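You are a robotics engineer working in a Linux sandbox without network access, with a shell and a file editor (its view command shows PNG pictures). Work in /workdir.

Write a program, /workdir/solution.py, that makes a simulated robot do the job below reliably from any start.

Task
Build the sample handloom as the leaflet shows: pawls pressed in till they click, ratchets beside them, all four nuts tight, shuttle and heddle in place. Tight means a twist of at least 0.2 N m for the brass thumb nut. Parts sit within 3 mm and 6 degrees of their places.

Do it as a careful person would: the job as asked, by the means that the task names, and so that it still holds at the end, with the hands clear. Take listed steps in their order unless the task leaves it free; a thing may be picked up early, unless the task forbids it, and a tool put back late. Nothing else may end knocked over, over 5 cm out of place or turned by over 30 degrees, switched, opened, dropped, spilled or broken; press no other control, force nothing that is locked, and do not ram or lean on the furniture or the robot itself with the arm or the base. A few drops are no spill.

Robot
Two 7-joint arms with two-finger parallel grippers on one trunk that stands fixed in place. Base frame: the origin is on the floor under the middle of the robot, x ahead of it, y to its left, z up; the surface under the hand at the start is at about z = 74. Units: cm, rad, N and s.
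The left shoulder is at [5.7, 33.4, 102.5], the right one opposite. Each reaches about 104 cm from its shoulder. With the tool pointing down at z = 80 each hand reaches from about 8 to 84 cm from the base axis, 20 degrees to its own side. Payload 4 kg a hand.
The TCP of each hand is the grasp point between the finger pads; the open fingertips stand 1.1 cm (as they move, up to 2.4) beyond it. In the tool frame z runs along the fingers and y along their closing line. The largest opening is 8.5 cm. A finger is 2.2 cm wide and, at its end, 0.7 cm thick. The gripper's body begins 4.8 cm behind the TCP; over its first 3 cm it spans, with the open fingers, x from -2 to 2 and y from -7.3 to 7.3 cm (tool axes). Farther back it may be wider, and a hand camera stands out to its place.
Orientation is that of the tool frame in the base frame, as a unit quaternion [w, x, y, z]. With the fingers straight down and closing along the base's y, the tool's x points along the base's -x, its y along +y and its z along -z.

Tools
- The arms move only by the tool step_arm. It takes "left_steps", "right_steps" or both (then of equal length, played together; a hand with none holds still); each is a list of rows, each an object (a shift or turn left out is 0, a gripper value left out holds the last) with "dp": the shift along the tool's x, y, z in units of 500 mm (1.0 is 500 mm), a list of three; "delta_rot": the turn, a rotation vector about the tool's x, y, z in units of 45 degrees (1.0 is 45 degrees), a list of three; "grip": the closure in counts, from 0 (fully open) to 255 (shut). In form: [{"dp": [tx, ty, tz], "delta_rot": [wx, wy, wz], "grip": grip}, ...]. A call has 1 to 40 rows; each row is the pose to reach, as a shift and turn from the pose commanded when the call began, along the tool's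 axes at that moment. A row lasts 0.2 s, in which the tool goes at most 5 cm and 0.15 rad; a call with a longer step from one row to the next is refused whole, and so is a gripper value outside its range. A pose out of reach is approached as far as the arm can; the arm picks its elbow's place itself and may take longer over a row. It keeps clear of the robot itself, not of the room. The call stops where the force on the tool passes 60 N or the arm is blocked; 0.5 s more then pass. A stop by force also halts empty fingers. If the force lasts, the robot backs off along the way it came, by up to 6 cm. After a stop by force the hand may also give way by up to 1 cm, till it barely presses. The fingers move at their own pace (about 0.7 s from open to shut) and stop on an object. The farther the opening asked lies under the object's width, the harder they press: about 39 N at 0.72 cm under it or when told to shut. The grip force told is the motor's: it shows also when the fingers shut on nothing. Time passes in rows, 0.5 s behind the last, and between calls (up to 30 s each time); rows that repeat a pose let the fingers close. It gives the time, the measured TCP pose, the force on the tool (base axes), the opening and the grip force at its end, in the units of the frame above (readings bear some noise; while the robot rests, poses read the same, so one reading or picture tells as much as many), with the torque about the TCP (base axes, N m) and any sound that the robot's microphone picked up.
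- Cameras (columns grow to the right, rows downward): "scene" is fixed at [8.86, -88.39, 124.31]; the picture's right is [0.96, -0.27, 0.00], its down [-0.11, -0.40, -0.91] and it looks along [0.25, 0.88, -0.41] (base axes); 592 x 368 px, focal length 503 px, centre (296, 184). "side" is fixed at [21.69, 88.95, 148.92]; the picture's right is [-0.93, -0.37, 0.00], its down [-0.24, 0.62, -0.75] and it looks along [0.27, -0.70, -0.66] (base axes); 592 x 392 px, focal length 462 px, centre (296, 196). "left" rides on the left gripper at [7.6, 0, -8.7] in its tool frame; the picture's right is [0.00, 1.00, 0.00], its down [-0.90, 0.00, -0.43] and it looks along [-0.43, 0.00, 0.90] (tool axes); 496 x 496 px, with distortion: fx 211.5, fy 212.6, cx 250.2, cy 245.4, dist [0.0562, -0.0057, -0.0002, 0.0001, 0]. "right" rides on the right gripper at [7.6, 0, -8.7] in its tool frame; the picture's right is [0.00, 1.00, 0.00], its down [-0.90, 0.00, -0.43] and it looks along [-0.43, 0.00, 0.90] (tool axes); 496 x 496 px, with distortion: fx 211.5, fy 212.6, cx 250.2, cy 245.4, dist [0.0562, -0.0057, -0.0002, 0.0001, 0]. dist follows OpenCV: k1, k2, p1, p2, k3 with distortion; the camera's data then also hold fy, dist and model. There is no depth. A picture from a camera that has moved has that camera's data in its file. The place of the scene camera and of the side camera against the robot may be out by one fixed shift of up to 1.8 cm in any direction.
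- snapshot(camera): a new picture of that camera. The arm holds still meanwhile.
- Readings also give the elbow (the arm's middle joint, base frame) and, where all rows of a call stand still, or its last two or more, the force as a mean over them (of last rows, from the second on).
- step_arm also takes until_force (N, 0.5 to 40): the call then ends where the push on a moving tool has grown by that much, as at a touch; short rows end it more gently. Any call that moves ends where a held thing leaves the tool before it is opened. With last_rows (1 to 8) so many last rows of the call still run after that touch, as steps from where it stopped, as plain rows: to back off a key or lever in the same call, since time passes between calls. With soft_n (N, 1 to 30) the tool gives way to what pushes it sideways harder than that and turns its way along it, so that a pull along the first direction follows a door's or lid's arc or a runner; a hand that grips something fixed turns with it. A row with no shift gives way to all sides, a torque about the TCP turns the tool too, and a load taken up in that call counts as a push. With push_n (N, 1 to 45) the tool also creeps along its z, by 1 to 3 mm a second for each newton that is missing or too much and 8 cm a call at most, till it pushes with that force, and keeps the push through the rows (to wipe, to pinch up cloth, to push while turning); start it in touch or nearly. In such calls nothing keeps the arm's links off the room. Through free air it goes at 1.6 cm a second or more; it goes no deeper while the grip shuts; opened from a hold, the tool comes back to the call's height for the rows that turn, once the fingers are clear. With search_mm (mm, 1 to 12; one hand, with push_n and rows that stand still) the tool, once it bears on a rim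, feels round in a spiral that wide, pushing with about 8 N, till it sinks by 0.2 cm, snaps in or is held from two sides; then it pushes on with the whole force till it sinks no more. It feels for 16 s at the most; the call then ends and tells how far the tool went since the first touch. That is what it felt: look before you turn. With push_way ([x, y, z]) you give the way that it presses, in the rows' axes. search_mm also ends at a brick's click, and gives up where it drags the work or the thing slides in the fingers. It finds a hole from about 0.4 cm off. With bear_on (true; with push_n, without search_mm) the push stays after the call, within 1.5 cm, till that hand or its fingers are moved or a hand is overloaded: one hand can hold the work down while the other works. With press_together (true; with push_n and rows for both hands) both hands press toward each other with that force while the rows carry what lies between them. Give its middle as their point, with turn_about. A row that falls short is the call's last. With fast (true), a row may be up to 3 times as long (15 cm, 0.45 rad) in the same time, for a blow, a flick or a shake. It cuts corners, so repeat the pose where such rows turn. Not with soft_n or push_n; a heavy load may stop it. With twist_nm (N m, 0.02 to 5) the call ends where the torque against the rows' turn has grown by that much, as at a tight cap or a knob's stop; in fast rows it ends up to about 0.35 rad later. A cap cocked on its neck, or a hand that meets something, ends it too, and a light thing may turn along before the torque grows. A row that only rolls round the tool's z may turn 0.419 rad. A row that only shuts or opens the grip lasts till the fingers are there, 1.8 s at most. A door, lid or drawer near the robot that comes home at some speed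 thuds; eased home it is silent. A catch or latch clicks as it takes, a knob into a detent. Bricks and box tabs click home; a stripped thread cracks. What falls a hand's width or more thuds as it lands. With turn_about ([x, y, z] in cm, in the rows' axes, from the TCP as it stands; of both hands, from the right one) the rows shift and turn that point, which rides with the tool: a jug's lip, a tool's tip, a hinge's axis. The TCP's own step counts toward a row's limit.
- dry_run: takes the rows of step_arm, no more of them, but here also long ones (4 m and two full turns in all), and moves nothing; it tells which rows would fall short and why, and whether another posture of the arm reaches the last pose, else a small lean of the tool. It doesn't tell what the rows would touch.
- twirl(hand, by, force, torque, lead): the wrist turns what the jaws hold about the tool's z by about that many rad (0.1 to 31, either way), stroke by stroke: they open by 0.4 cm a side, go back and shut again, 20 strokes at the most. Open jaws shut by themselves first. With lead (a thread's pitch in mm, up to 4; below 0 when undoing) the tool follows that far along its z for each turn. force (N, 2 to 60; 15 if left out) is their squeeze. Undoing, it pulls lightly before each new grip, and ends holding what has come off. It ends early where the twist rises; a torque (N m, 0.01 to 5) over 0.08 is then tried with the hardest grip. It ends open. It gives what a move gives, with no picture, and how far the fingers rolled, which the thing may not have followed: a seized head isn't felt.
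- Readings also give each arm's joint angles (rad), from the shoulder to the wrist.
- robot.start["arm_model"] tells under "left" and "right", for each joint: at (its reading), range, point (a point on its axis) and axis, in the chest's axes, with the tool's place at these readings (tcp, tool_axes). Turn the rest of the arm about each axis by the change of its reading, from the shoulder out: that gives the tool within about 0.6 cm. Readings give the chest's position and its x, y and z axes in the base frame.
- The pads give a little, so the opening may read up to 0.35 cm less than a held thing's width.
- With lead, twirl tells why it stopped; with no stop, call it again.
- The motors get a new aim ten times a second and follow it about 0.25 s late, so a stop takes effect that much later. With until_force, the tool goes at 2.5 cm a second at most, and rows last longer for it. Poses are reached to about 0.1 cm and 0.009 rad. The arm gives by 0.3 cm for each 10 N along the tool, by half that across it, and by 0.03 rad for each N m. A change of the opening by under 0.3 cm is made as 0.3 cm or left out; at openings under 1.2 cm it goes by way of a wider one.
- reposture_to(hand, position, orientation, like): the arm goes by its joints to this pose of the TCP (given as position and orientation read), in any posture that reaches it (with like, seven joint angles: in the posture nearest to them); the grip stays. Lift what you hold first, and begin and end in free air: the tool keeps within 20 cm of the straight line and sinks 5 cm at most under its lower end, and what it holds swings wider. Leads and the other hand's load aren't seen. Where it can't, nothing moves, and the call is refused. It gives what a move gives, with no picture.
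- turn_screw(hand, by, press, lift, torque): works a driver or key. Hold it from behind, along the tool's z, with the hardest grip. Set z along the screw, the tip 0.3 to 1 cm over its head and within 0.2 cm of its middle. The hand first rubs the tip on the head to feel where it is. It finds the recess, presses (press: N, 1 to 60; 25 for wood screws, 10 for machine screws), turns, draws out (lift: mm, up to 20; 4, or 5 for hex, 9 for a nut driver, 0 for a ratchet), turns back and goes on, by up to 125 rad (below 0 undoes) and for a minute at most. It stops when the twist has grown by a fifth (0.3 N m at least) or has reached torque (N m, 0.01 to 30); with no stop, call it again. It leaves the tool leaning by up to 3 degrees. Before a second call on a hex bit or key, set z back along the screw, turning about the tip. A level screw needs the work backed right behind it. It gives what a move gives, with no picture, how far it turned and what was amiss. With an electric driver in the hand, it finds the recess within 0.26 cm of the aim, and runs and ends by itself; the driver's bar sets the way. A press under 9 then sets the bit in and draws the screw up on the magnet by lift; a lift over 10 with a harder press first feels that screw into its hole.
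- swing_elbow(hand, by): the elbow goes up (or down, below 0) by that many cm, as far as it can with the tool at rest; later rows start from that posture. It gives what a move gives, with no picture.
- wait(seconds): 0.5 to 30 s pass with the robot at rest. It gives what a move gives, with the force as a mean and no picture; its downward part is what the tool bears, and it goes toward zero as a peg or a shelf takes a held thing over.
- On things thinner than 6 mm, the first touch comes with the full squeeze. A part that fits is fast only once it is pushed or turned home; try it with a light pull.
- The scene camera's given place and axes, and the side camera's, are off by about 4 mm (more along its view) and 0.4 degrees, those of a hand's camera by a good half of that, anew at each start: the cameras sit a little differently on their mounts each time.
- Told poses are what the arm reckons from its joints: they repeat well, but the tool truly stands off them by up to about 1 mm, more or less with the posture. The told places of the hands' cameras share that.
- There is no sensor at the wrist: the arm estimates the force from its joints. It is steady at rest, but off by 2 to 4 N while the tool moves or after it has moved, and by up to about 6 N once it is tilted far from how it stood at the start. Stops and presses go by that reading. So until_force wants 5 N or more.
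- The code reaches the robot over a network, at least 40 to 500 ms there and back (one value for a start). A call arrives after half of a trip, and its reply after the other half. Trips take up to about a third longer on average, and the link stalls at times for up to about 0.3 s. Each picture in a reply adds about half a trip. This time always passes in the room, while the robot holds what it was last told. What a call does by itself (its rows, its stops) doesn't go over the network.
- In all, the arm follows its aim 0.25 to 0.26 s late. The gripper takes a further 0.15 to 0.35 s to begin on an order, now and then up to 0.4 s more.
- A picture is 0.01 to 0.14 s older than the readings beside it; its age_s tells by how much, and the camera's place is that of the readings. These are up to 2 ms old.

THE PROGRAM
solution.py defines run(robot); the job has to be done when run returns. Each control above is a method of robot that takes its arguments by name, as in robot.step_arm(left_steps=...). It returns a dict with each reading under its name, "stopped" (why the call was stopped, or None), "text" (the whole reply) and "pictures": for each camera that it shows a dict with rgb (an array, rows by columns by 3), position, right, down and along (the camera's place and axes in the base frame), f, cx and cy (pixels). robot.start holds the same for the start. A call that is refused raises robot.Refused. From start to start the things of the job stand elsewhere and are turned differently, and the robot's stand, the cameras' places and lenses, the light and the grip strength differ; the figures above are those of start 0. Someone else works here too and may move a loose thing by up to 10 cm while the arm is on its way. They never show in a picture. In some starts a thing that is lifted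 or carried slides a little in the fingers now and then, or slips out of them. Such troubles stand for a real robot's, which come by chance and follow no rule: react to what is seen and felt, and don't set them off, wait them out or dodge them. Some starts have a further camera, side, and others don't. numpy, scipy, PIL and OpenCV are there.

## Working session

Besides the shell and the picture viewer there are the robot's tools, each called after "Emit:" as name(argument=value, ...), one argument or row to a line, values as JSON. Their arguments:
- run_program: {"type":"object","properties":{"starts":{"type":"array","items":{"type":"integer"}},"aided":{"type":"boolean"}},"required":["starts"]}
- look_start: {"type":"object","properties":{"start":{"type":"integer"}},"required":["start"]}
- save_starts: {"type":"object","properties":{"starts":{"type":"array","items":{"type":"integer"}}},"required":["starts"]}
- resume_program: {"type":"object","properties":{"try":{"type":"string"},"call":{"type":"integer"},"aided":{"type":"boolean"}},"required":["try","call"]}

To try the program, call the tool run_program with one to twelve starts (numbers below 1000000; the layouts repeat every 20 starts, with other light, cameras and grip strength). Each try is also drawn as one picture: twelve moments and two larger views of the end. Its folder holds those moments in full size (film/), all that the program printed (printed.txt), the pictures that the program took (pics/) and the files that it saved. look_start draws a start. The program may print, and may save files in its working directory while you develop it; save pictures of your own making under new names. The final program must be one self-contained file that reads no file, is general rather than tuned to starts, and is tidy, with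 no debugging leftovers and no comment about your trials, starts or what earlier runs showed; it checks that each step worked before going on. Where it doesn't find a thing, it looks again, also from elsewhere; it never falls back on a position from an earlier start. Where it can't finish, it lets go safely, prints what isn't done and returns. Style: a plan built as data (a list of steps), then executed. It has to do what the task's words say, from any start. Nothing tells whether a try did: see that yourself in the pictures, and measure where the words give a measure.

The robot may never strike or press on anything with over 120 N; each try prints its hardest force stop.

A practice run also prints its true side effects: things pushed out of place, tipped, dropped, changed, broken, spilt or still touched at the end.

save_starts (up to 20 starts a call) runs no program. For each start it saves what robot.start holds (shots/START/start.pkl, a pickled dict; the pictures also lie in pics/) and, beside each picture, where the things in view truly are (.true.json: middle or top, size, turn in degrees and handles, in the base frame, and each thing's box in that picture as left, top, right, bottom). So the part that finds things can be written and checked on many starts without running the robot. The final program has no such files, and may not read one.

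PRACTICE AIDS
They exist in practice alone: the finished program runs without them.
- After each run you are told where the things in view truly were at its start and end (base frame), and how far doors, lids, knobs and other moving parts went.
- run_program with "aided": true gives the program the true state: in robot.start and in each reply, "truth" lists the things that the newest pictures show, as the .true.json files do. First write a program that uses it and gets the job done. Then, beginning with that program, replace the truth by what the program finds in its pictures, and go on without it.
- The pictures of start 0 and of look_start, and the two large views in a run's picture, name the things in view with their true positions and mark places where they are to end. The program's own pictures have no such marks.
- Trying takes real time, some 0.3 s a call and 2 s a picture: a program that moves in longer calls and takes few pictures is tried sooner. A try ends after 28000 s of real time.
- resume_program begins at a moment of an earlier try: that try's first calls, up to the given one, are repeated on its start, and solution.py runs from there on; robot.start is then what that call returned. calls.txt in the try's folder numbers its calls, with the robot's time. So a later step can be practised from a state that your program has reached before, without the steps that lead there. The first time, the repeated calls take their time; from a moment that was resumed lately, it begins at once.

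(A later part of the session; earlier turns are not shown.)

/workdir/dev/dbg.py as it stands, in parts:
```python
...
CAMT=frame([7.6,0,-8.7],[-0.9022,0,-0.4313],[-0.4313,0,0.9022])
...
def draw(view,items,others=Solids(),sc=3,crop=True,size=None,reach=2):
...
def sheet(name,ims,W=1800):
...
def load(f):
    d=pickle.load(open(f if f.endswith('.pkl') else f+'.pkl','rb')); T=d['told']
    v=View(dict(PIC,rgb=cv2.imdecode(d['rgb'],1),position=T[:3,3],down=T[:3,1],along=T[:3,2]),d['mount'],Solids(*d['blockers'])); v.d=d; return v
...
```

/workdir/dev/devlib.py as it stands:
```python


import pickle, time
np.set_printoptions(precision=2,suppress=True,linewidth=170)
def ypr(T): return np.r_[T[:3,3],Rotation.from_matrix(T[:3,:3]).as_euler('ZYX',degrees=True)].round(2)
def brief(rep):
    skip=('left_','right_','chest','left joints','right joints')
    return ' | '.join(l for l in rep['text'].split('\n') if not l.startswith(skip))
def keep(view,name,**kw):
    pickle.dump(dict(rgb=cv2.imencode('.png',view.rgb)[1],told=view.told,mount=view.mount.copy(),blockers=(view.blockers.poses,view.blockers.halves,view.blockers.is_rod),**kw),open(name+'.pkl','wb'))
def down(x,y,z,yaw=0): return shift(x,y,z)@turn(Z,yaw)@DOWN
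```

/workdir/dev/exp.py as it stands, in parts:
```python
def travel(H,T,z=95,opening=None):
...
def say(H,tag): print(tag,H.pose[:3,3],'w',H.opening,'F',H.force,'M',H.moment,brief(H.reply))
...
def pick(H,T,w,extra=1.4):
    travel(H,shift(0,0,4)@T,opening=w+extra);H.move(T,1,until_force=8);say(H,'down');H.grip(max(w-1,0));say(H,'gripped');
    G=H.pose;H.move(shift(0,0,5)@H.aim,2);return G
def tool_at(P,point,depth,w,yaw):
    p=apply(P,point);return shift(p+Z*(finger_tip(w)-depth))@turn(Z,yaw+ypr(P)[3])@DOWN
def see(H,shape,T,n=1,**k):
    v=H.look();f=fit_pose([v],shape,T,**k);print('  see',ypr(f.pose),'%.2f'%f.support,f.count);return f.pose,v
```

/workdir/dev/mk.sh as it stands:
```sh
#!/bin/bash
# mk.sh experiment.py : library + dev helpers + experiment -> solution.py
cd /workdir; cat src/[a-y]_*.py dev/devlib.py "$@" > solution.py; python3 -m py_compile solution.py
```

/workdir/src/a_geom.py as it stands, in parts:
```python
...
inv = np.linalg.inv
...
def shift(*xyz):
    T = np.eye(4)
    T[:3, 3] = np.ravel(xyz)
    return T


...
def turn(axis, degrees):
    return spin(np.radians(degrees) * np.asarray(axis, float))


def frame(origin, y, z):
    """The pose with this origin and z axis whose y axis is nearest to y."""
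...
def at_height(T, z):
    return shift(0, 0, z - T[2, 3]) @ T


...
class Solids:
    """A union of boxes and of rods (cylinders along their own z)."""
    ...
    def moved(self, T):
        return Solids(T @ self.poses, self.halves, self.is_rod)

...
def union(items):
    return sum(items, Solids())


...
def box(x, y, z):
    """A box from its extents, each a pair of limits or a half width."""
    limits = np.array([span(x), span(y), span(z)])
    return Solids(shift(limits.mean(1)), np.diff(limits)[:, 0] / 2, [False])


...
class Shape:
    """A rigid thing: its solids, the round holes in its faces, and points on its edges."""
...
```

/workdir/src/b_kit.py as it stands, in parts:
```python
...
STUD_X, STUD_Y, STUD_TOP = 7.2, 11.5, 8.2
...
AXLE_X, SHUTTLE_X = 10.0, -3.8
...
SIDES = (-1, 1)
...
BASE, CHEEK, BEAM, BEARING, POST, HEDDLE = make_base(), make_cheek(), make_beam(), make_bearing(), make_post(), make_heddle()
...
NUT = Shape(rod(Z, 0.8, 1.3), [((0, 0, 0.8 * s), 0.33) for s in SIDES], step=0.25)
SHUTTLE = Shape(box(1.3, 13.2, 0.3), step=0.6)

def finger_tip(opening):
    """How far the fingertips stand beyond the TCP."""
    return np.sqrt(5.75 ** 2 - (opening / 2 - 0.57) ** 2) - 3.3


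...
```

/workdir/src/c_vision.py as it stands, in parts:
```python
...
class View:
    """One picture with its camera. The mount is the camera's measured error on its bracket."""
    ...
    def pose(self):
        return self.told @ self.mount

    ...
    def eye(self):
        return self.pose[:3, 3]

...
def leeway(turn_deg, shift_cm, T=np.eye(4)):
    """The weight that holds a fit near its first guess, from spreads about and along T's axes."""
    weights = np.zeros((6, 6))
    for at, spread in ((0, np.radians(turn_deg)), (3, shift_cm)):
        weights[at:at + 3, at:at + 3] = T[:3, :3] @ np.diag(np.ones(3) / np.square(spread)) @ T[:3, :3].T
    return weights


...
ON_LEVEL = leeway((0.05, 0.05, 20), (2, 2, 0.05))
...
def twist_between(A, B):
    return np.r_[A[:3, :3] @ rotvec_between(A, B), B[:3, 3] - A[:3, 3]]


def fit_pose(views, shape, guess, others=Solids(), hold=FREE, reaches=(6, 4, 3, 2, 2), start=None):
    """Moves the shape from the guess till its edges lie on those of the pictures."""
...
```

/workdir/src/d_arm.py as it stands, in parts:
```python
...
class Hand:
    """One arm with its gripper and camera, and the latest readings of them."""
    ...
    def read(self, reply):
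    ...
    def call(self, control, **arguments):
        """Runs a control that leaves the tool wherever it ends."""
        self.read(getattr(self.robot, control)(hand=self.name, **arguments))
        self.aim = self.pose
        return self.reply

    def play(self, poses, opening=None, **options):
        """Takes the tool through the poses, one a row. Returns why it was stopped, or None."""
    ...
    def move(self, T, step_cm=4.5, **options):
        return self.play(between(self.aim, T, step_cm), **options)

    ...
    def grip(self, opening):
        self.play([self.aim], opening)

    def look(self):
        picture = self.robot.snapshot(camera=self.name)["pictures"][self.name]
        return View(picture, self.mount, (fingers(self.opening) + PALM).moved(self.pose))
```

View /workdir/v/o1.png

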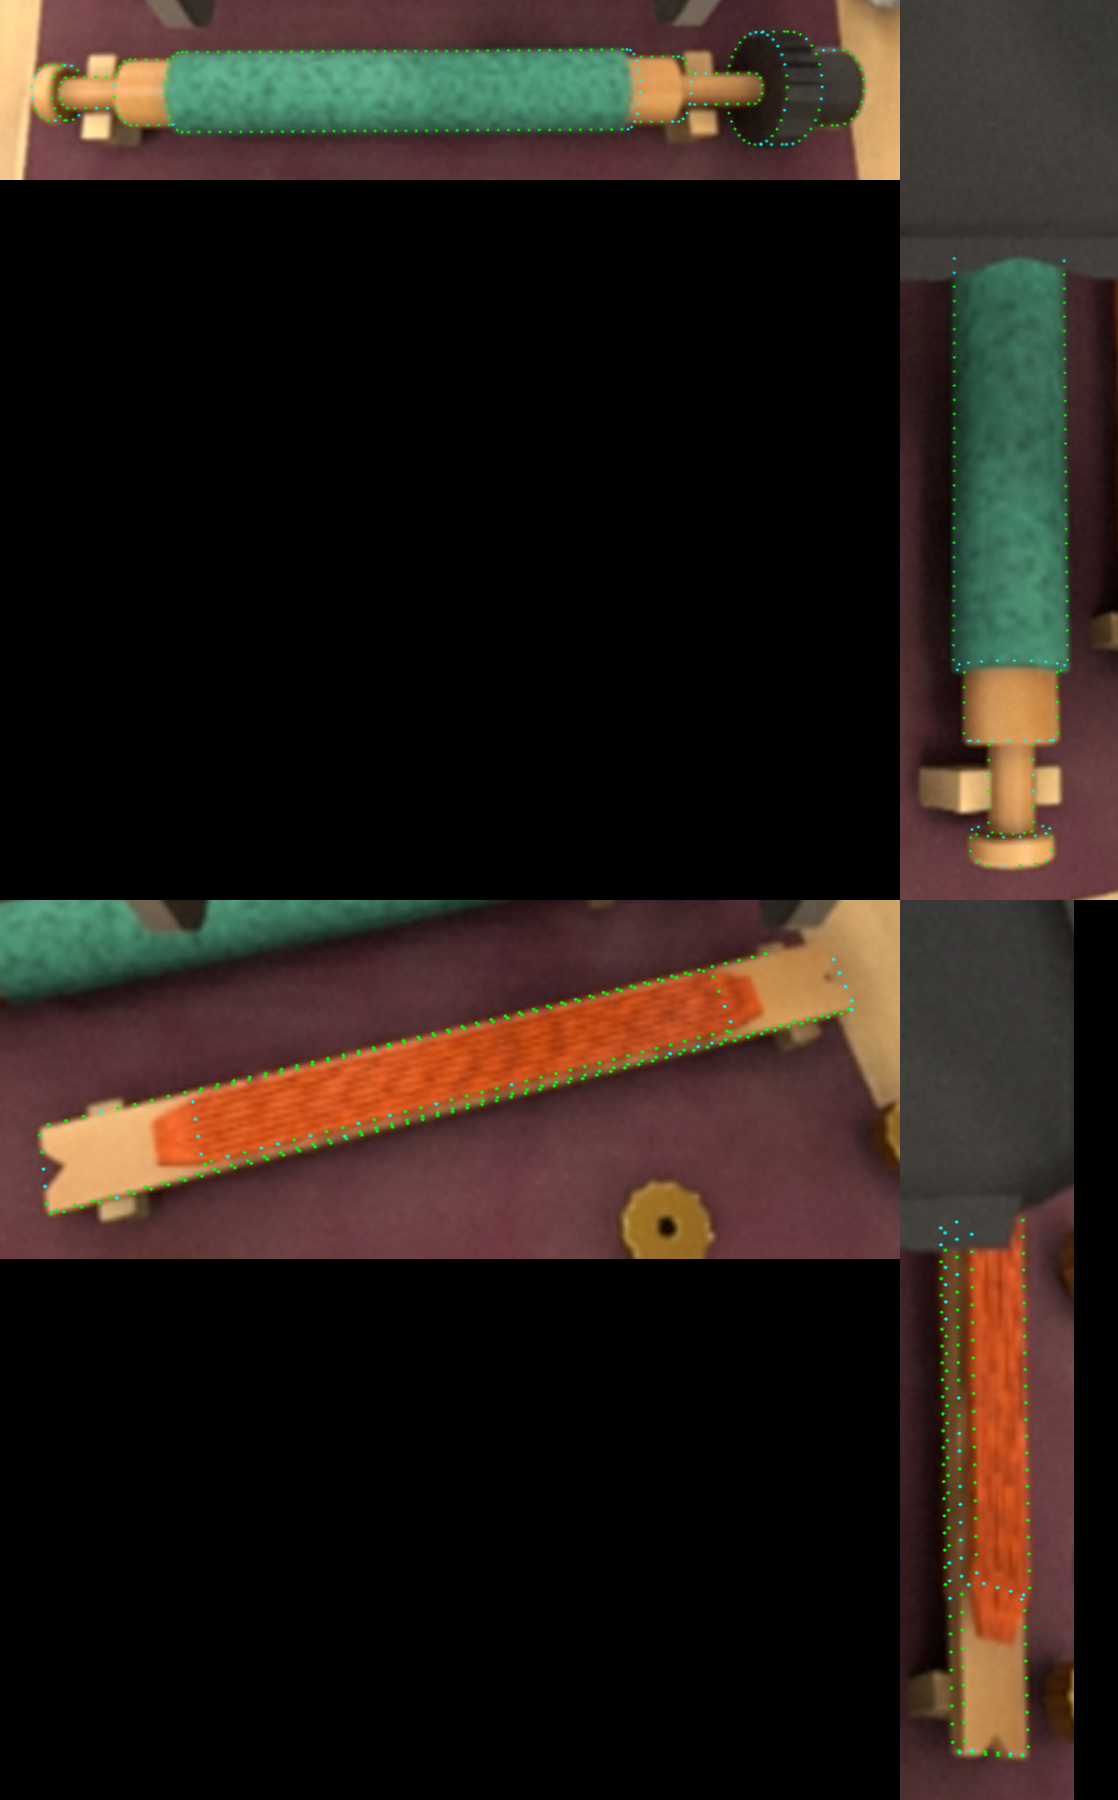

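```bash
cd /workdir && python3 - <<'E'
import re
s=open('src/b_kit.py').read()
s=re.sub(r"    sections = \(\(\(13.5.*\n","    sections = (((13.45, 12.8), 1.08), ((12.8, -13.3), 0.59), (10.4, 1.25), (8.6, 1.53),\n                ((-13.3, -14.5), 2.1), ((-14.5, -16.35), 1.42))\n",s)
s=s.replace("SHUTTLE = Shape(box(1.3, 13.2, 0.3), step=0.6)","SHUTTLE = Shape(box(1.3, 13.18, 0.22) + box(0.95, 10.0, 0.5), step=0.6)")
open('src/b_kit.py','w').write(s)
E
tail -2 runs/008_start7/calls.txt | cut -c1-150
cat > dev/e6.py <<'E'
def mnt(v): 
    T=shift(v[:3]);T[:3,:3]=Rotation.from_euler('ZYX',v[3:],degrees=True).as_matrix();return T
def exact(H,T):
    H.move(T)
    H.aim=H.aim; e=twist_between(H.pose,T); print('  exact',e[3:],np.degrees(e[:3]))
def put(H,shape,G,B,seat,rise,z=93,search=4,n=8):
    goal=B@seat
    travel(H,shift(0,0,rise+1)@goal@inv(G),z)
    B,v=see(H,BASE,B,hold=ON_LEVEL,others=shape.solids.moved(H.pose@G)+BUILT.moved(B));keep(v,f'h{H.reply["time_s"]:.0f}',P=H.pose@G);goal=B@seat
    f=fit_pose([v],shape,H.pose@G,hold=leeway((0.5,2,0.5),(0.2,0.03,0.2),H.pose));print('  in hand',ypr(inv(H.pose@G)@f.pose),'%.2f'%f.support,f.count)
    exact(H,shift(0,0,rise+0.4)@goal@inv(G))
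    H.move(shift(0,0,-0.4)@goal@inv(G),0.3,until_force=6);say(H,'touch');r=ypr(inv(goal)@H.pose@G);print('  rel',r)
    if search and r[2]>0.25:
        H.play([H.aim]*3,push_n=n,search_mm=search);say(H,'search');print('  rel',ypr(inv(goal)@H.pose@G))
    return B,goal
def leave(H,shape,goal,w,up=5):
    H.grip(w);H.move(shift(0,0,up)@H.aim);v=H.look();keep(v,f'p{H.reply["time_s"]:.0f}',P=goal);f=fit_pose([v],shape,goal,hold=leeway(3,0.3));print('  placed',ypr(inv(goal)@f.pose),'%.2f'%f.support)
BUILT=union(CHEEK.solids.moved(shift(0,s*STUD_Y,2.5)) for s in SIDES)
def run(robot):
    L,R=Hand(robot,'left'),Hand(robot,'right')
    R.mount[:]=mnt([-0.06,0.13,0.27,0.06,0.1,-0.02]);L.mount[:]=mnt([0,-0.04,-0.17,-0.02,-0.07,-0.01])
    BR,BL=shift(44.62,2.37,76.43),shift(44.29,2.42,76.52)
    for y,sx in ((-18.9,1),(-26.6,-1)):
        P=shift(39.8,y,77.2)@turn(Z,90)
        T=tool_at(P,(0,-2,1.53),2.4,3.0,-90)
        travel(R,shift(0,0,8)@T,opening=4.6);P,v=see(R,BEAM,P,hold=leeway((0.1,0.1,3),(1,1,0.05)))
        T=tool_at(P,(0,-2,1.53),2.4,3.0,-90)
        G=inv(pick(R,T,3.0,1.6))@P;say(R,'lifted')
        BR,goal=put(R,BEAM,G,BR,shift(sx*10,0,4.75),1.5);leave(R,BEAM,goal,4.5)
    travel(R,down(30,-58,105,-60),105)
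    P=shift(39.2,36.2,75.5)@turn(Z,91)
    travel(L,down(36,36,86,0),opening=3.4);v=L.look()
    fs=[fit_pose([v],BEARING,P@turn(Z,a),hold=ON_LEVEL) for a in (0,180)];print([f.support for f in fs]);P=max(fs,key=lambda f:f.support).pose;print(ypr(P))
    yaw=0 if abs(ypr(P)[3]-90)<45 else 180
    G=inv(pick(L,tool_at(P,(-1.2,0,0.7),1.1,2,yaw),2))@P
    BL,goal=put(L,BEARING,G,BL,shift(-STUD_X-1.8,-STUD_Y,5.7)@turn(Z,180),3.2);leave(L,BEARING,goal,2.8)
    travel(L,down(30,58,105,60),105)
    P=shift(33.4,-38.5,75.6)
    travel(R,shift(0,0,8)@tool_at(P,(0,0,0.8),1.1,2.6,-60),opening=4);P,v=see(R,NUT,P,hold=leeway(0.05,(1,1,0.05)))
    G=inv(pick(R,tool_at(P,(0,0,0.8),1.1,2.6,-60),2.6))@P
    BR,goal=put(R,NUT,G,BR,shift(-STUD_X,-STUD_Y,7.2),1.8,search=3)
    for k in range(6):
        R.call('twirl',by=12.5,lead=1.0,torque=0.3);say(R,'twirl');v=R.look();keep(v,f'n{k}',P=R.pose@G)
        f=fit_pose([v],NUT,R.pose@G,hold=leeway(0.05,(0.03,0.03,1)));print('  tool-nut',ypr(inv(goal)@R.pose@G),'seen',ypr(inv(goal)@f.pose),f.support)
        if 'twist' in R.reply['text'] or k==1: break
E
dev/mk.sh dev/exp.py dev/e6.py
```

```text
87 193.0 s snapshot
88 198.5 s step_arm
```

Emit:
resume_program(
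  try="008_start7",
  call=88,
)

```text
start 7: the program crashed; ended at 275 s after 29 calls; force stops 0; side effects: none; picture: runs/009_start7/film.png
truly, at the start (base frame, cm): loom cheek middle [44.5, 20.0, 77.3], turned -90.0 degrees; heddle block middle [54.5, 36.0, 77.7], turned 90.0 degrees; loom cheek middle [44.5, 25.2, 77.3], turned -90.0 degrees; heddle block middle [63.1, 33.9, 76.7], turned 128.0 degrees; warp beam middle [41.2, -18.9, 77.2], turned -90.0 degrees; cloth beam middle [41.2, -26.6, 77.2], turned -90.0 degrees; bearing block middle [39.2, 36.2, 75.5], turned 1.0 degrees; bearing block middle [32.3, 44.0, 75.5], turned 38.0 degrees; bearing block middle [45.5, 36.0, 75.5], turned -90.0 degrees; bearing block middle [25.9, 41.7, 75.5], turned -28.0 degrees; rigid heddle middle [44.5, 30.5, 79.2], turned 0.0 degrees; orange stick shuttle middle [44.5, -33.5, 76.2], turned 0.0 degrees; ratchet pawl middle [27.5, -4.5, 78.0], turned -90.0 degrees; ratchet pawl middle [27.5, -10.5, 78.0], turned -90.0 degrees; brass thumb nut middle [33.4, -38.5, 75.6], turned -180.0 degrees; brass thumb nut middle [34.5, -44.5, 74.9], turned 76.0 degrees
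truly, at the end (base frame, cm): loom cheek middle [44.8, -9.2, 78.9], turned -89.0 degrees; heddle block middle [54.5, 36.0, 77.7], turned 90.0 degrees; loom cheek middle [44.6, 13.9, 78.9], turned -89.0 degrees; heddle block middle [63.1, 33.9, 76.7], turned 128.0 degrees; warp beam middle [54.7, 0.7, 81.1], turned -179.0 degrees; cloth beam middle [34.8, 0.4, 81.1], turned -179.0 degrees; bearing block middle [39.2, 36.2, 75.5], turned 1.0 degrees; bearing block middle [32.3, 44.0, 75.5], turned 38.0 degrees; bearing block middle [45.5, 36.0, 75.5], turned -90.0 degrees; bearing block middle [25.9, 41.7, 75.5], turned -28.0 degrees; rigid heddle middle [44.5, 30.5, 79.2], turned 0.0 degrees; orange stick shuttle middle [44.5, -33.5, 76.2], turned 0.0 degrees; ratchet pawl middle [51.9, -11.7, 78.3], turned -89.0 degrees; ratchet pawl middle [37.8, -11.9, 78.3], turned -89.0 degrees; brass thumb nut middle [33.4, -38.5, 75.6], turned -180.0 degrees; brass thumb nut middle [34.5, -44.5, 74.9], turned 76.0 degrees
.06  0.2   0.11]
touch [54.56  0.4  83.39] w 3.04 F [-0.7  0.6  0.9] M [-0.13 -0.17  0.05] time_s: 221.2 | stopped in row 6 (right hand): the force on the tool changed by as much as was asked; the commanded pose now lies on the row's line, as far along as the tool got
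  rel [-0.01  0.08  0.84  0.05  0.04  0.47]
search [54.57 -0.01 82.75] w 3.04 F [-1.8 -1.4 -0.6] M [ 0.3  -0.36  0.17] time_s: 228.2 | the right tool went since the first touch: [0.02, -0.38, -0.64] | stopped in row 3 (right hand): it sank and bears again, or is held from two sides; the commanded pose is now the measured one
  rel [-0.02 -0.37  0.15  0.21  0.37 -0.99]
  placed [ 0.08  0.07 -0.08  0.21  0.   -0.94] 0.62
  see [ 39.89 -26.61  77.22  90.19  -0.    -0.  ] 0.77 178
down [ 41.88 -26.61  78.73] w 4.54 F [-1.5 -0.1  0.8] M [ 0.09 -0.28 -0.03] time_s: 241.1
gripped [ 41.88 -26.6   78.73] w 3.04 F [-1.3  0.7  2.9] M [-0.05 -0.11  0.04] time_s: 242.7
lifted [ 41.86 -26.58  83.71] w 3.04 F [-1.3 -1.5 -3. ] M [ 0.26 -0.26 -0.15] time_s: 244.1
  see [44.63  2.41 76.41  0.2  -0.01  0.01] 0.71 160
  in hand [ 0.12  0.    0.04 -0.06 -0.    0.8 ] 0.77 80
  exact [-0.01  0.    0.02] [ 0.01  0.06 -0.2 ]
touch [34.6   0.39 83.42] w 3.04 F [-0.9 -0.1 -2.7] M [-0.02 -0.17 -0.03] time_s: 252.4 | stopped in row 6 (right hand): the force on the tool changed by as much as was asked; the commanded pose now lies on the row's line, as far along as the tool got
  rel [-0.04  0.01  0.77 -0.05 -0.06  0.48]
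search [34.82 -0.17 82.52] w 3.04 F [-2.4  0.9 -1.2] M [ 0.01 -0.43  0.12] time_s: 265.3 | the right tool went since the first touch: [0.18, -0.62, -0.74] | stopped in row 3 (right hand): it sank and bears again, or is held from two sides; the commanded pose is now the measured one
  rel [ 0.15 -0.59 -0.19  0.68  0.19 -1.06]
  placed [ 0.1   0.12  0.15  0.82 -0.   -0.24] 0.26
Traceback (most recent call last):
  File "solution.py", line 703, in run
    travel(L,down(36,36,86,0),opening=3.4);v=L.look()
    ~~~~~~^^^^^^^^^^^^^^^^^^^^^^^^^^^^^^^^
  File "solution.py", line 654, in travel
    assert m>0.03,(m,qe,q)
           ^^^^^^
AssertionError: (np.float64(-0.10136954825557876), array([-0.45,  0.33, -0.43,  2.23,  0.24,  0.62,  2.99]), array([-0.58,  0.36, -0.6 ,  2.22,  0.34,  0.64,  2.88]))
```

```bash
cd /workdir && grep -E "in hand|exact" runs/009_start7/printed.txt; tail -1 runs/009_start7/calls.txt; python3 - <<'E'
s=open('dev/e6.py').read()
a=s.index("    for y,sx in");b=s.index("    P=shift(39.2,36.2")
s=s[:a]+s[b:]
s=s.replace("down(36,36,86,0)","down(39,33,86,80)").replace("BR,BL=shift(44.62,2.37,76.43),shift(44.29,2.42,76.52)","BR,BL=shift(44.82,2.37,76.43)@turn(Z,0.8),shift(44.49,2.42,76.52)@turn(Z,0.6)")
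s=s.replace("yaw=0 if abs(ypr(P)[3]-90)<45 else 180","yaw=0 if abs(ypr(P)[3]-90)<45 else 180; print('yaw',yaw)")
s=s.replace("f.support,f.count)\n    exact","f.support,f.count);G[:]=inv(H.pose)@f.pose\n    exact")
s=s.replace("for s in SIDES)\ndef run","for s in SIDES)+union(BEAM.solids.moved(shift(s*10,0,4.75)) for s in SIDES)\ndef run")
open('dev/e7.py','w').write(s)
E
dev/mk.sh dev/exp.py dev/e7.py
```

```text
  in hand [ 0.06 -0.11  0.07  0.24 -0.01  1.17] 0.48 78
  exact [-0.03 -0.04  0.09] [-0.06  0.2   0.11]
  in hand [ 0.12  0.    0.04 -0.06 -0.    0.8 ] 0.77 80
  exact [-0.01  0.    0.02] [ 0.01  0.06 -0.2 ]
117 274.9 s step_arm
```

Emit:
resume_program(
  try="009_start7",
  call=117,
)

```text
start 7: the program ran to its end; ended at 465 s after 29 calls; force stops 0; side effects: none; picture: runs/010_start7/film.png
truly, at the start (base frame, cm): loom cheek middle [44.5, 20.0, 77.3], turned -90.0 degrees; heddle block middle [54.5, 36.0, 77.7], turned 90.0 degrees; loom cheek middle [44.5, 25.2, 77.3], turned -90.0 degrees; heddle block middle [63.1, 33.9, 76.7], turned 128.0 degrees; warp beam middle [41.2, -18.9, 77.2], turned -90.0 degrees; cloth beam middle [41.2, -26.6, 77.2], turned -90.0 degrees; bearing block middle [39.2, 36.2, 75.5], turned 1.0 degrees; bearing block middle [32.3, 44.0, 75.5], turned 38.0 degrees; bearing block middle [45.5, 36.0, 75.5], turned -90.0 degrees; bearing block middle [25.9, 41.7, 75.5], turned -28.0 degrees; rigid heddle middle [44.5, 30.5, 79.2], turned 0.0 degrees; orange stick shuttle middle [44.5, -33.5, 76.2], turned 0.0 degrees; ratchet pawl middle [27.5, -4.5, 78.0], turned -90.0 degrees; ratchet pawl middle [27.5, -10.5, 78.0], turned -90.0 degrees; brass thumb nut middle [33.4, -38.5, 75.6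], turned -180.0 degrees; brass thumb nut middle [34.5, -44.5, 74.9], turned 76.0 degrees
truly, at the end (base frame, cm): loom cheek middle [44.2, -9.4, 78.9], turned -90.0 degrees; heddle block middle [54.5, 36.0, 77.7], turned 90.0 degrees; loom cheek middle [44.3, 13.5, 78.9], turned -90.0 degrees; heddle block middle [63.1, 33.9, 76.7], turned 128.0 degrees; warp beam middle [54.2, 0.5, 81.1], turned 180.0 degrees; cloth beam middle [34.2, 0.3, 81.1], turned 180.0 degrees; bearing block middle [35.4, -9.4, 82.1], turned 90.0 degrees; bearing block middle [32.3, 44.1, 75.5], turned 38.0 degrees; bearing block middle [45.5, 36.0, 75.5], turned -90.0 degrees; bearing block middle [25.9, 41.7, 75.5], turned -28.0 degrees; rigid heddle middle [44.5, 30.5, 79.2], turned 0.0 degrees; orange stick shuttle middle [44.5, -33.5, 76.2], turned 0.0 degrees; ratchet pawl middle [51.3, -12.0, 78.3], turned -90.0 degrees; ratchet pawl middle [37.2, -12.0, 78.3], turned -90.0 degrees; brass thumb nut middle [37.0, -9.4, 83.8], turned -165.0 degrees; brass thumb nut middle [34.5, -44.5, 74.9], turned 75.0 degrees
[np.float64(0.5496875238420018), np.float64(0.5306782047338147)]
[39.1  36.35 75.49 90.46  0.   -0.  ]
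yaw 0
down [39.05 35.16 77.55] w 3.46 F [-2.   0.4  2.8] M [-0.16 -0.24  0.01] time_s: 290.0
gripped [39.06 35.17 77.58] w 1.98 F [-2.1  0.3  2.8] M [-0.14 -0.25 -0.01] time_s: 291.5
  see [44.47  2.23 76.55  0.6  -0.    0.02] 0.70 235
  in hand [ 0.03 -0.02  0.04 -0.01  0.55  0.06] 0.79 47
  exact [ 0.03  0.06 -0.04] [0.08 0.05 0.13]
touch [36.9  -9.41 84.33] w 1.98 F [-1.2 -0.3  0.1] M [-0.04 -0.12  0.05] time_s: 304.3 | stopped in row 14 (left hand): the force on the tool changed by as much as was asked; the commanded pose now lies on the row's line, as far along as the tool got
  rel [-0.08 -0.01  0.04 -0.02  0.05  0.19]
  placed [ 0.02  0.05 -0.26  0.54 -0.26  0.32] 0.76
  see [ 33.6  -38.52  75.61   0.    -0.    -0.  ] 0.63 72
down [ 33.57 -38.53  77.65] w 4.03 F [-0.8 -0.8 -1.2] M [ 0.14 -0.22  0.04] time_s: 324.1
gripped [ 33.59 -38.52  77.67] w 2.62 F [-1.2 -0.5 -0.9] M [ 0.17 -0.26 -0.07] time_s: 325.6
  see [44.68  2.29 76.48  0.75  0.    0.01] 0.63 199
  in hand [ 0.01  0.04  0.08  0.   -0.43 -0.91] 0.55 45
  exact [-0.05 -0.06  0.06] [ 0.16 -0.18 -0.18]
touch [37.59 -9.4  86.27] w 2.53 F [-2.6 -0.2 -0.4] M [-0.06 -0.46 -0.01] time_s: 335.5 | stopped in row 7 (right hand): the force on the tool changed by as much as was asked; the commanded pose now lies on the row's line, as far along as the tool got
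  rel [-0.04 -0.03  0.62  0.12  0.08 -0.22]
search [37.19 -9.46 86.17] w 2.53 F [-1.4  0.3  3.6] M [-0.07 -0.39 -0.06] time_s: 352.8 | the right tool went since the first touch: [-0.39, -0.05, -0.11]
  rel [-0.44 -0.06  0.52  0.17  0.03  0.55]
twirl [37.17 -9.4  85.86] w 3.87 F [-0.8 -1.  -0.8] M [ 0.12 -0.2   0.01] time_s: 402.5 | fingers rolled: 12.497 | strokes: 5
  tool-nut [  -0.53   -0.06    0.21 -176.81   -1.79   -2.83] seen [  -0.47   -0.02    0.19 -176.81   -1.79   -2.83] 0.5090809841856476
twirl [37.14 -9.42 85.79] w 3.87 F [-2.2 -0.1 -1.6] M [ 0.12 -0.43  0.  ] time_s: 464.1 | fingers rolled: 12.497 | strokes: 6
  tool-nut [  -0.56   -0.05    0.14 -173.31   -1.67   -3.79] seen [  -0.51   -0.01    0.01 -173.31   -1.67   -3.79] 0.44120789172649816
```

```bash
cd /workdir && tail -3 runs/010_start7/calls.txt; python3 - <<'E'
s=open('dev/e7.py').read()
s=s[:s.index("    BR,BL=")]
s+='''    BR,BL=shift(44.37,2.15,76.43),shift(44.05,2.1,76.52)
    T=at_height(frame(R.pose[:3,3],R.pose[:3,1],-Z),R.pose[2,3]);R.move(T)
    for k in range(3):
        R.call('twirl',by=25,lead=1.0,torque=0.3);say(R,'twirl');print(ypr(R.pose))
        if 'stopped' in R.reply['text'] or R.reply['stopped'] or float(R.reply['text'].split('fingers rolled: ')[1].split()[0])<24: break
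    print([k for k in R.reply if not k.startswith(('left','right'))])
    R.move(shift(0,0,5)@R.aim);BR,v=see(R,BASE,BR,hold=ON_LEVEL,others=BUILT.moved(BR));keep(v,'tight')
    travel(R,down(30,-58,105,-60),105)
    for P,sy in ((shift(54.5,36,77.7),1),):
        travel(L,down(54.5,31,88,90),opening=5);v=L.look();keep(v,'post')
        fs=[fit_pose([v],POST,P@turn(Z,a),hold=ON_LEVEL) for a in (0,180)];print([f.support for f in fs]);P=max(fs,key=lambda f:f.support).pose;print(ypr(P))
        G=inv(pick(L,tool_at(P,(0,0,2.7),2,3.6,90-ypr(P)[3]),3.6))@P
        seat=shift(0,STUD_Y,6.4) if abs(ypr(P)[3])<90 else shift(0,-STUD_Y,6.4)@turn(Z,180)
        BL,goal=put(L,POST,G,BL,seat,1.3);leave(L,POST,goal,5)
    P=shift(63.1,33.9,76.7)@turn(Z,38)
    travel(L,down(60,31,88,60),opening=5);v=L.look();keep(v,'post2')
    fs=[fit_pose([v],POST,P@turn(Z,a),hold=ON_LEVEL) for a in (0,180)];print([f.support for f in fs]);P=max(fs,key=lambda f:f.support).pose;print(ypr(P))
    seat=shift(0,0,6.4)@turn(Z,180)@shift(0,0,-6.4)@seat
    G=inv(pick(L,tool_at(P,(0,0,2.7),2,3.6,90 if abs(ypr(P)[3])<90 else -90),3.6))@P
    BL,goal=put(L,POST,G,BL,seat,1.3);leave(L,POST,goal,5)
    travel(L,down(30,58,105,60),105)
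    P=shift(44.6,-33.5,76.2)@turn(Z,90)
    T=tool_at(P,(0,0,0),0.6,2.6,-90)
    travel(R,shift(0,0,10)@T,opening=4);P,v=see(R,SHUTTLE,P,hold=ON_LEVEL)
    G=inv(pick(R,tool_at(P,(0,0,0),0.6,2.6,-90),2.6))@P
    BR,goal=put(R,SHUTTLE,G,BR,shift(SHUTTLE_X,0,4.65),4.2,search=0);leave(R,SHUTTLE,goal,3.6,8)
    travel(R,down(30,-58,105,-60),105)
    P=shift(44.5,30.5,79.2)@turn(Z,90)
    travel(L,shift(0,0,8)@tool_at(P,(0,0,4.4),1.3,1.2,-90),opening=2.8);P,v=see(L,HEDDLE,P,hold=ON_LEVEL)
    G=inv(pick(L,tool_at(P,(0,0,4.4),1.3,1.2,-90),1.2))@P
    BL,goal=put(L,HEDDLE,G,BL,shift(0,0,10.5)@turn(Z,180),3.0,z=98);leave(L,HEDDLE,goal,2.8,6)
    travel(L,down(30,58,105,60),105)
'''
open('dev/e8.py','w').write(s)
E
dev/mk.sh dev/exp.py dev/e8.py
```

```text
144 402.9 s snapshot
145 464.1 s twirl
146 464.5 s snapshot
```

Emit:
resume_program(
  try="010_start7",
  call=146,
)

```text
start 7: the program ran to its end; ended at 679 s after 61 calls; force stops 0; side effects: none; picture: runs/011_start7/film.png
truly, at the start (base frame, cm): loom cheek middle [44.5, 20.0, 77.3], turned -90.0 degrees; heddle block middle [54.5, 36.0, 77.7], turned 90.0 degrees; loom cheek middle [44.5, 25.2, 77.3], turned -90.0 degrees; heddle block middle [63.1, 33.9, 76.7], turned 128.0 degrees; warp beam middle [41.2, -18.9, 77.2], turned -90.0 degrees; cloth beam middle [41.2, -26.6, 77.2], turned -90.0 degrees; bearing block middle [39.2, 36.2, 75.5], turned 1.0 degrees; bearing block middle [32.3, 44.0, 75.5], turned 38.0 degrees; bearing block middle [45.5, 36.0, 75.5], turned -90.0 degrees; bearing block middle [25.9, 41.7, 75.5], turned -28.0 degrees; rigid heddle middle [44.5, 30.5, 79.2], turned 0.0 degrees; orange stick shuttle middle [44.5, -33.5, 76.2], turned 0.0 degrees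; ratchet pawl middle [27.5, -4.5, 78.0], turned -90.0 degrees; ratchet pawl middle [27.5, -10.5, 78.0], turned -90.0 degrees; brass thumb nut middle [33.4, -38.5, 75.6], turned -180.0 degrees; brass thumb nut middle [34.5, -44.5, 74.9], turned 76.0 degrees
truly, at the end (base frame, cm): loom cheek middle [44.2, -9.4, 78.9], turned -90.0 degrees; heddle block middle [44.3, 13.6, 82.9], turned 90.0 degrees; loom cheek middle [44.3, 13.5, 78.9], turned -90.0 degrees; heddle block middle [44.2, -9.4, 82.9], turned -90.0 degrees; warp beam middle [54.2, 0.5, 81.1], turned 180.0 degrees; cloth beam middle [34.2, 0.3, 81.1], turned 180.0 degrees; bearing block middle [35.4, -9.4, 82.1], turned 90.0 degrees; bearing block middle [32.3, 44.0, 75.5], turned 38.0 degrees; bearing block middle [45.5, 36.0, 75.5], turned -90.0 degrees; bearing block middle [25.9, 41.7, 75.5], turned -28.0 degrees; rigid heddle middle [44.3, 2.1, 86.6], turned 90.0 degrees; orange stick shuttle middle [40.7, 2.5, 81.4], turned -89.0 degrees; ratchet pawl middle [51.3, -12.1, 78.3], turned -90.0 degrees; ratchet pawl middle [37.2, -12.0, 78.3], turned -90.0 degrees; brass thumb nut middle [37.0, -9.4, 83.6], turned 176.0 degrees; brass thumb nut middle [34.5, -44.5, 74.9], turned 75.0 degrees
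 -0.04  0.16 -0.12]
  placed [-0.02  0.03 -0.2  -0.59 -0.41 -0.8 ] 0.84
[np.float64(0.8066870295145299), np.float64(0.740312328923237)]
[63.03 33.98 76.69 38.24  0.    0.  ]
down [63.02 34.02 79.79] w 4.99 F [-1.2 -0.9  1. ] M [ 0.04 -0.24  0.02] time_s: 585.9
gripped [63.02 34.03 79.81] w 3.58 F [-1.1 -0.9  1.2] M [ 0.04 -0.24  0.03] time_s: 587.4
  see [44.22  2.13 76.55 -0.32  0.    0.01] 0.72 207
  in hand [ 0.07 -0.11 -0.07  0.23  0.48 -1.52] 0.70 107
  exact [-0.03  0.01  0.09] [-0.07  0.29 -0.01]
touch [44.33 -9.45 87.17] w 3.58 F [-0.8  0.5  1.2] M [-0.15  0.17 -0.07] time_s: 598.2 | stopped in row 5 (left hand): the force on the tool changed by as much as was asked; the commanded pose now lies on the row's line, as far along as the tool got
  rel [-0.11  0.01  1.03  0.17  0.21 -0.15]
search [44.24 -9.52 86.  ] w 3.58 F [-0.9  1.4  1.8] M [-0.42  0.   -0.14] time_s: 602.6 | the left tool went since the first touch: [-0.04, -0.04, -1.15] | stopped in row 3 (left hand): it sank and bears again, or is held from two sides; the commanded pose is now the measured one
  rel [-0.02  0.05 -0.14  0.09  0.21 -0.64]
  placed [-0.01  0.06 -0.17  0.05  0.66  0.08] 0.82
  see [ 44.67 -33.5   76.21  90.2    0.     0.  ] 0.68 168
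down [ 44.67 -33.36  78.07] w 3.87 F [-0.9  0.1 -3.4] M [ 0.02 -0.21  0.01] time_s: 622.8
gripped [ 44.67 -33.37  78.1 ] w 2.59 F [-0.6  0.1 -3.4] M [ 0.02 -0.2   0.  ] time_s: 624.5
  see [44.48  2.12 76.43  0.02 -0.01  0.01] 0.63 174
  in hand [-0.03 -0.19  0.39 -0.01 -0.03  2.66] 0.60 132
  exact [ 0.2  -0.12 -0.17] [-0.05  0.28 -0.42]
touch [40.67  2.46 83.27] w 2.59 F [-3.2  0.1 -1.1] M [-0.07 -0.52  0.06] time_s: 636.7 | stopped in row 17 (right hand): the force on the tool changed by as much as was asked; the commanded pose now lies on the row's line, as far along as the tool got
  rel [-0.16  0.09  0.7   0.42 -0.28  0.54]
  placed [ 0.17  0.09  0.25  0.78 -3.63  0.03] 0.70
  see [44.42 30.59 79.2  89.89  0.   -0.  ] 0.79 85
down [44.42 30.54 84.75] w 2.5 F [-0.1  0.3  0.9] M [-0.17  0.01 -0.01] time_s: 656.8
gripped [44.43 30.55 84.79] w 1.22 F [-0.1  0.4  1. ] M [-0.14 -0.02  0.  ] time_s: 658.3
  see [44.17  2.15 76.53 -0.3   0.    0.01] 0.63 288
  in hand [ 0.02 -0.   -0.02  0.11  0.51 -0.09] 0.91 52
  exact [-0.02  0.07 -0.05] [ 0.16 -0.22 -0.15]
touch [44.35  2.08 92.23] w 1.22 F [-0.6 -0.3  0.6] M [-0.27 -0.03 -0.06] time_s: 669.0
  rel [-0.06  0.09 -0.41  0.07 -0.06  0.16]
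  placed [ 0.   -0.13 -0.16  0.03  0.07 -1.81] 0.90
```

```bash
cd /workdir && head -16 runs/011_start7/printed.txt | cut -c1-420
ls runs/011_start7/film | tail -3
```

```text
twirl [37.09 -9.36 85.55] w 3.87 F [-1.  -0.6 -0.1] M [ 0.07 -0.27 -0.01] time_s: 543.1 | fingers rolled: 13.055 | strokes: 8 | stopped: the twist at the wrist rose to the torque asked for
[  37.09   -9.36   85.55  -25.88   -1.03 -179.88]
['stopped', 'text', 'time_s', 'chest position', 'chest axes', 'fingers rolled', 'strokes', 'pictures']
  see [44.46  2.1  76.43 -0.04 -0.01  0.01] 0.67 330
travel right plan [-1.33  0.14 -0.6   1.72  0.08  1.3   2.81] pred [-0.27  0.1   0.6   1.75 -0.06  1.3   2.98] got [-1.79  0.32 -1.27  1.71  0.31  1.35  2.56] 
[np.float64(0.6685952311619228), np.float64(0.6056126411860397)]
[54.42 36.12 77.68  0.22  0.   -0.  ]
down [54.38 36.13 80.6 ] w 5.06 F [-0.4  0.3  0.9] M [-0.15  0.04  0.03] time_s: 561.5
gripped [54.4  36.15 80.68] w 3.58 F [0.2 0.4 0.7] M [-0.15  0.19 -0.1 ] time_s: 563.1
  see [44.13  2.1  76.56 -0.33 -0.    0.  ] 0.76 188
  in hand [-0.09  0.    0.09 -0.26 -0.49 -0.6 ] 0.65 105
  exact [-0.04 -0.05  0.11] [ 0.12 -0.16  0.04]
touch [44.3  13.6  85.87] w 3.58 F [ 0.6 -0.2  1.8] M [-0.16  0.14  0.05] time_s: 572.1 | stopped in row 7 (left hand): the force on the tool changed by as much as was asked; the commanded pose now lies on the row's line, as far along as the tool got
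  rel [-0.01 -0.01  0.01 -0.04  0.16 -0.12]
  placed [-0.02  0.03 -0.2  -0.59 -0.41 -0.8 ] 0.84
[np.float64(0.8066870295145299), np.float64(0.740312328923237)]
09_637s.png
10_671s.png
11_679s.png
```

View /workdir/runs/011_start7/film.png

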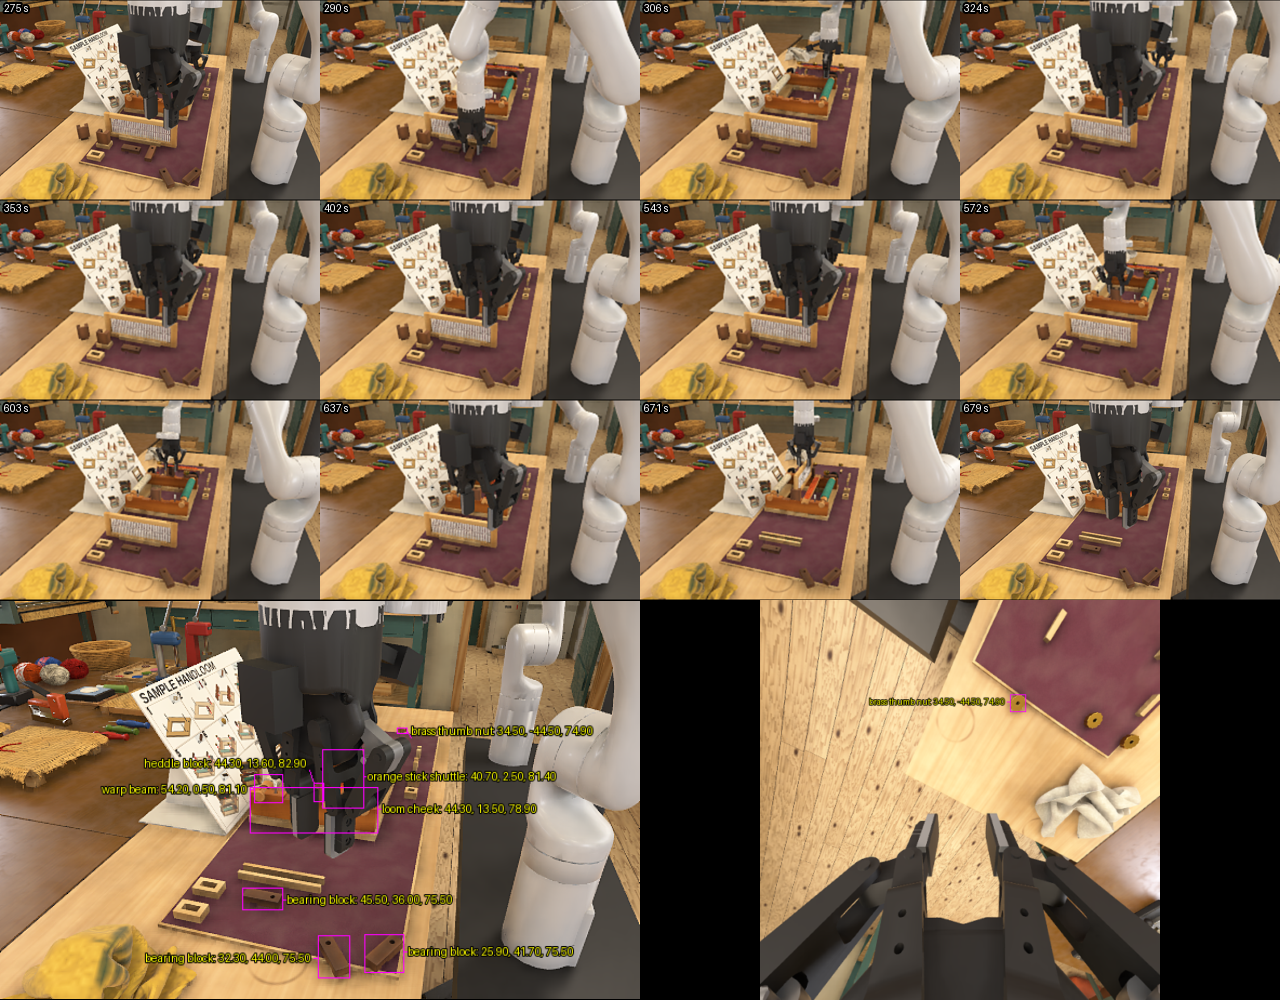

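```bash
cd /workdir && cat > /tmp/o.py <<'E'
exec(open('/workdir/dev/dbg.py').read())
import glob
ims=[]
def pads(w):
    t=finger_tip(w);return Shape(union(box(1.1,(s*w/2,s*(w/2+0.75)),(t-3.8,t)) for s in SIDES),step=0.2)
for f,w in (('runs/011_start7/tight',3.87),('runs/011_start7/post',5.0)):
    v=load(f);v.blockers=Solids();v.mount=np.eye(4);T=v.told@inv(CAMT);ims.append(draw(v,[(pads(w),T)],sc=6,size=900))
for s in (0,3):
    d=pickle.load(open(f'shots/{s}/start.pkl','rb'));v=View(d['pictures']['left']);T=v.told@inv(CAMT);ims.append(draw(v,[(pads(8.52),T)],sc=6,size=1800))
sheet('o1',ims[:3])
E
python3 /tmp/o.py
```

```text
(no output)
```

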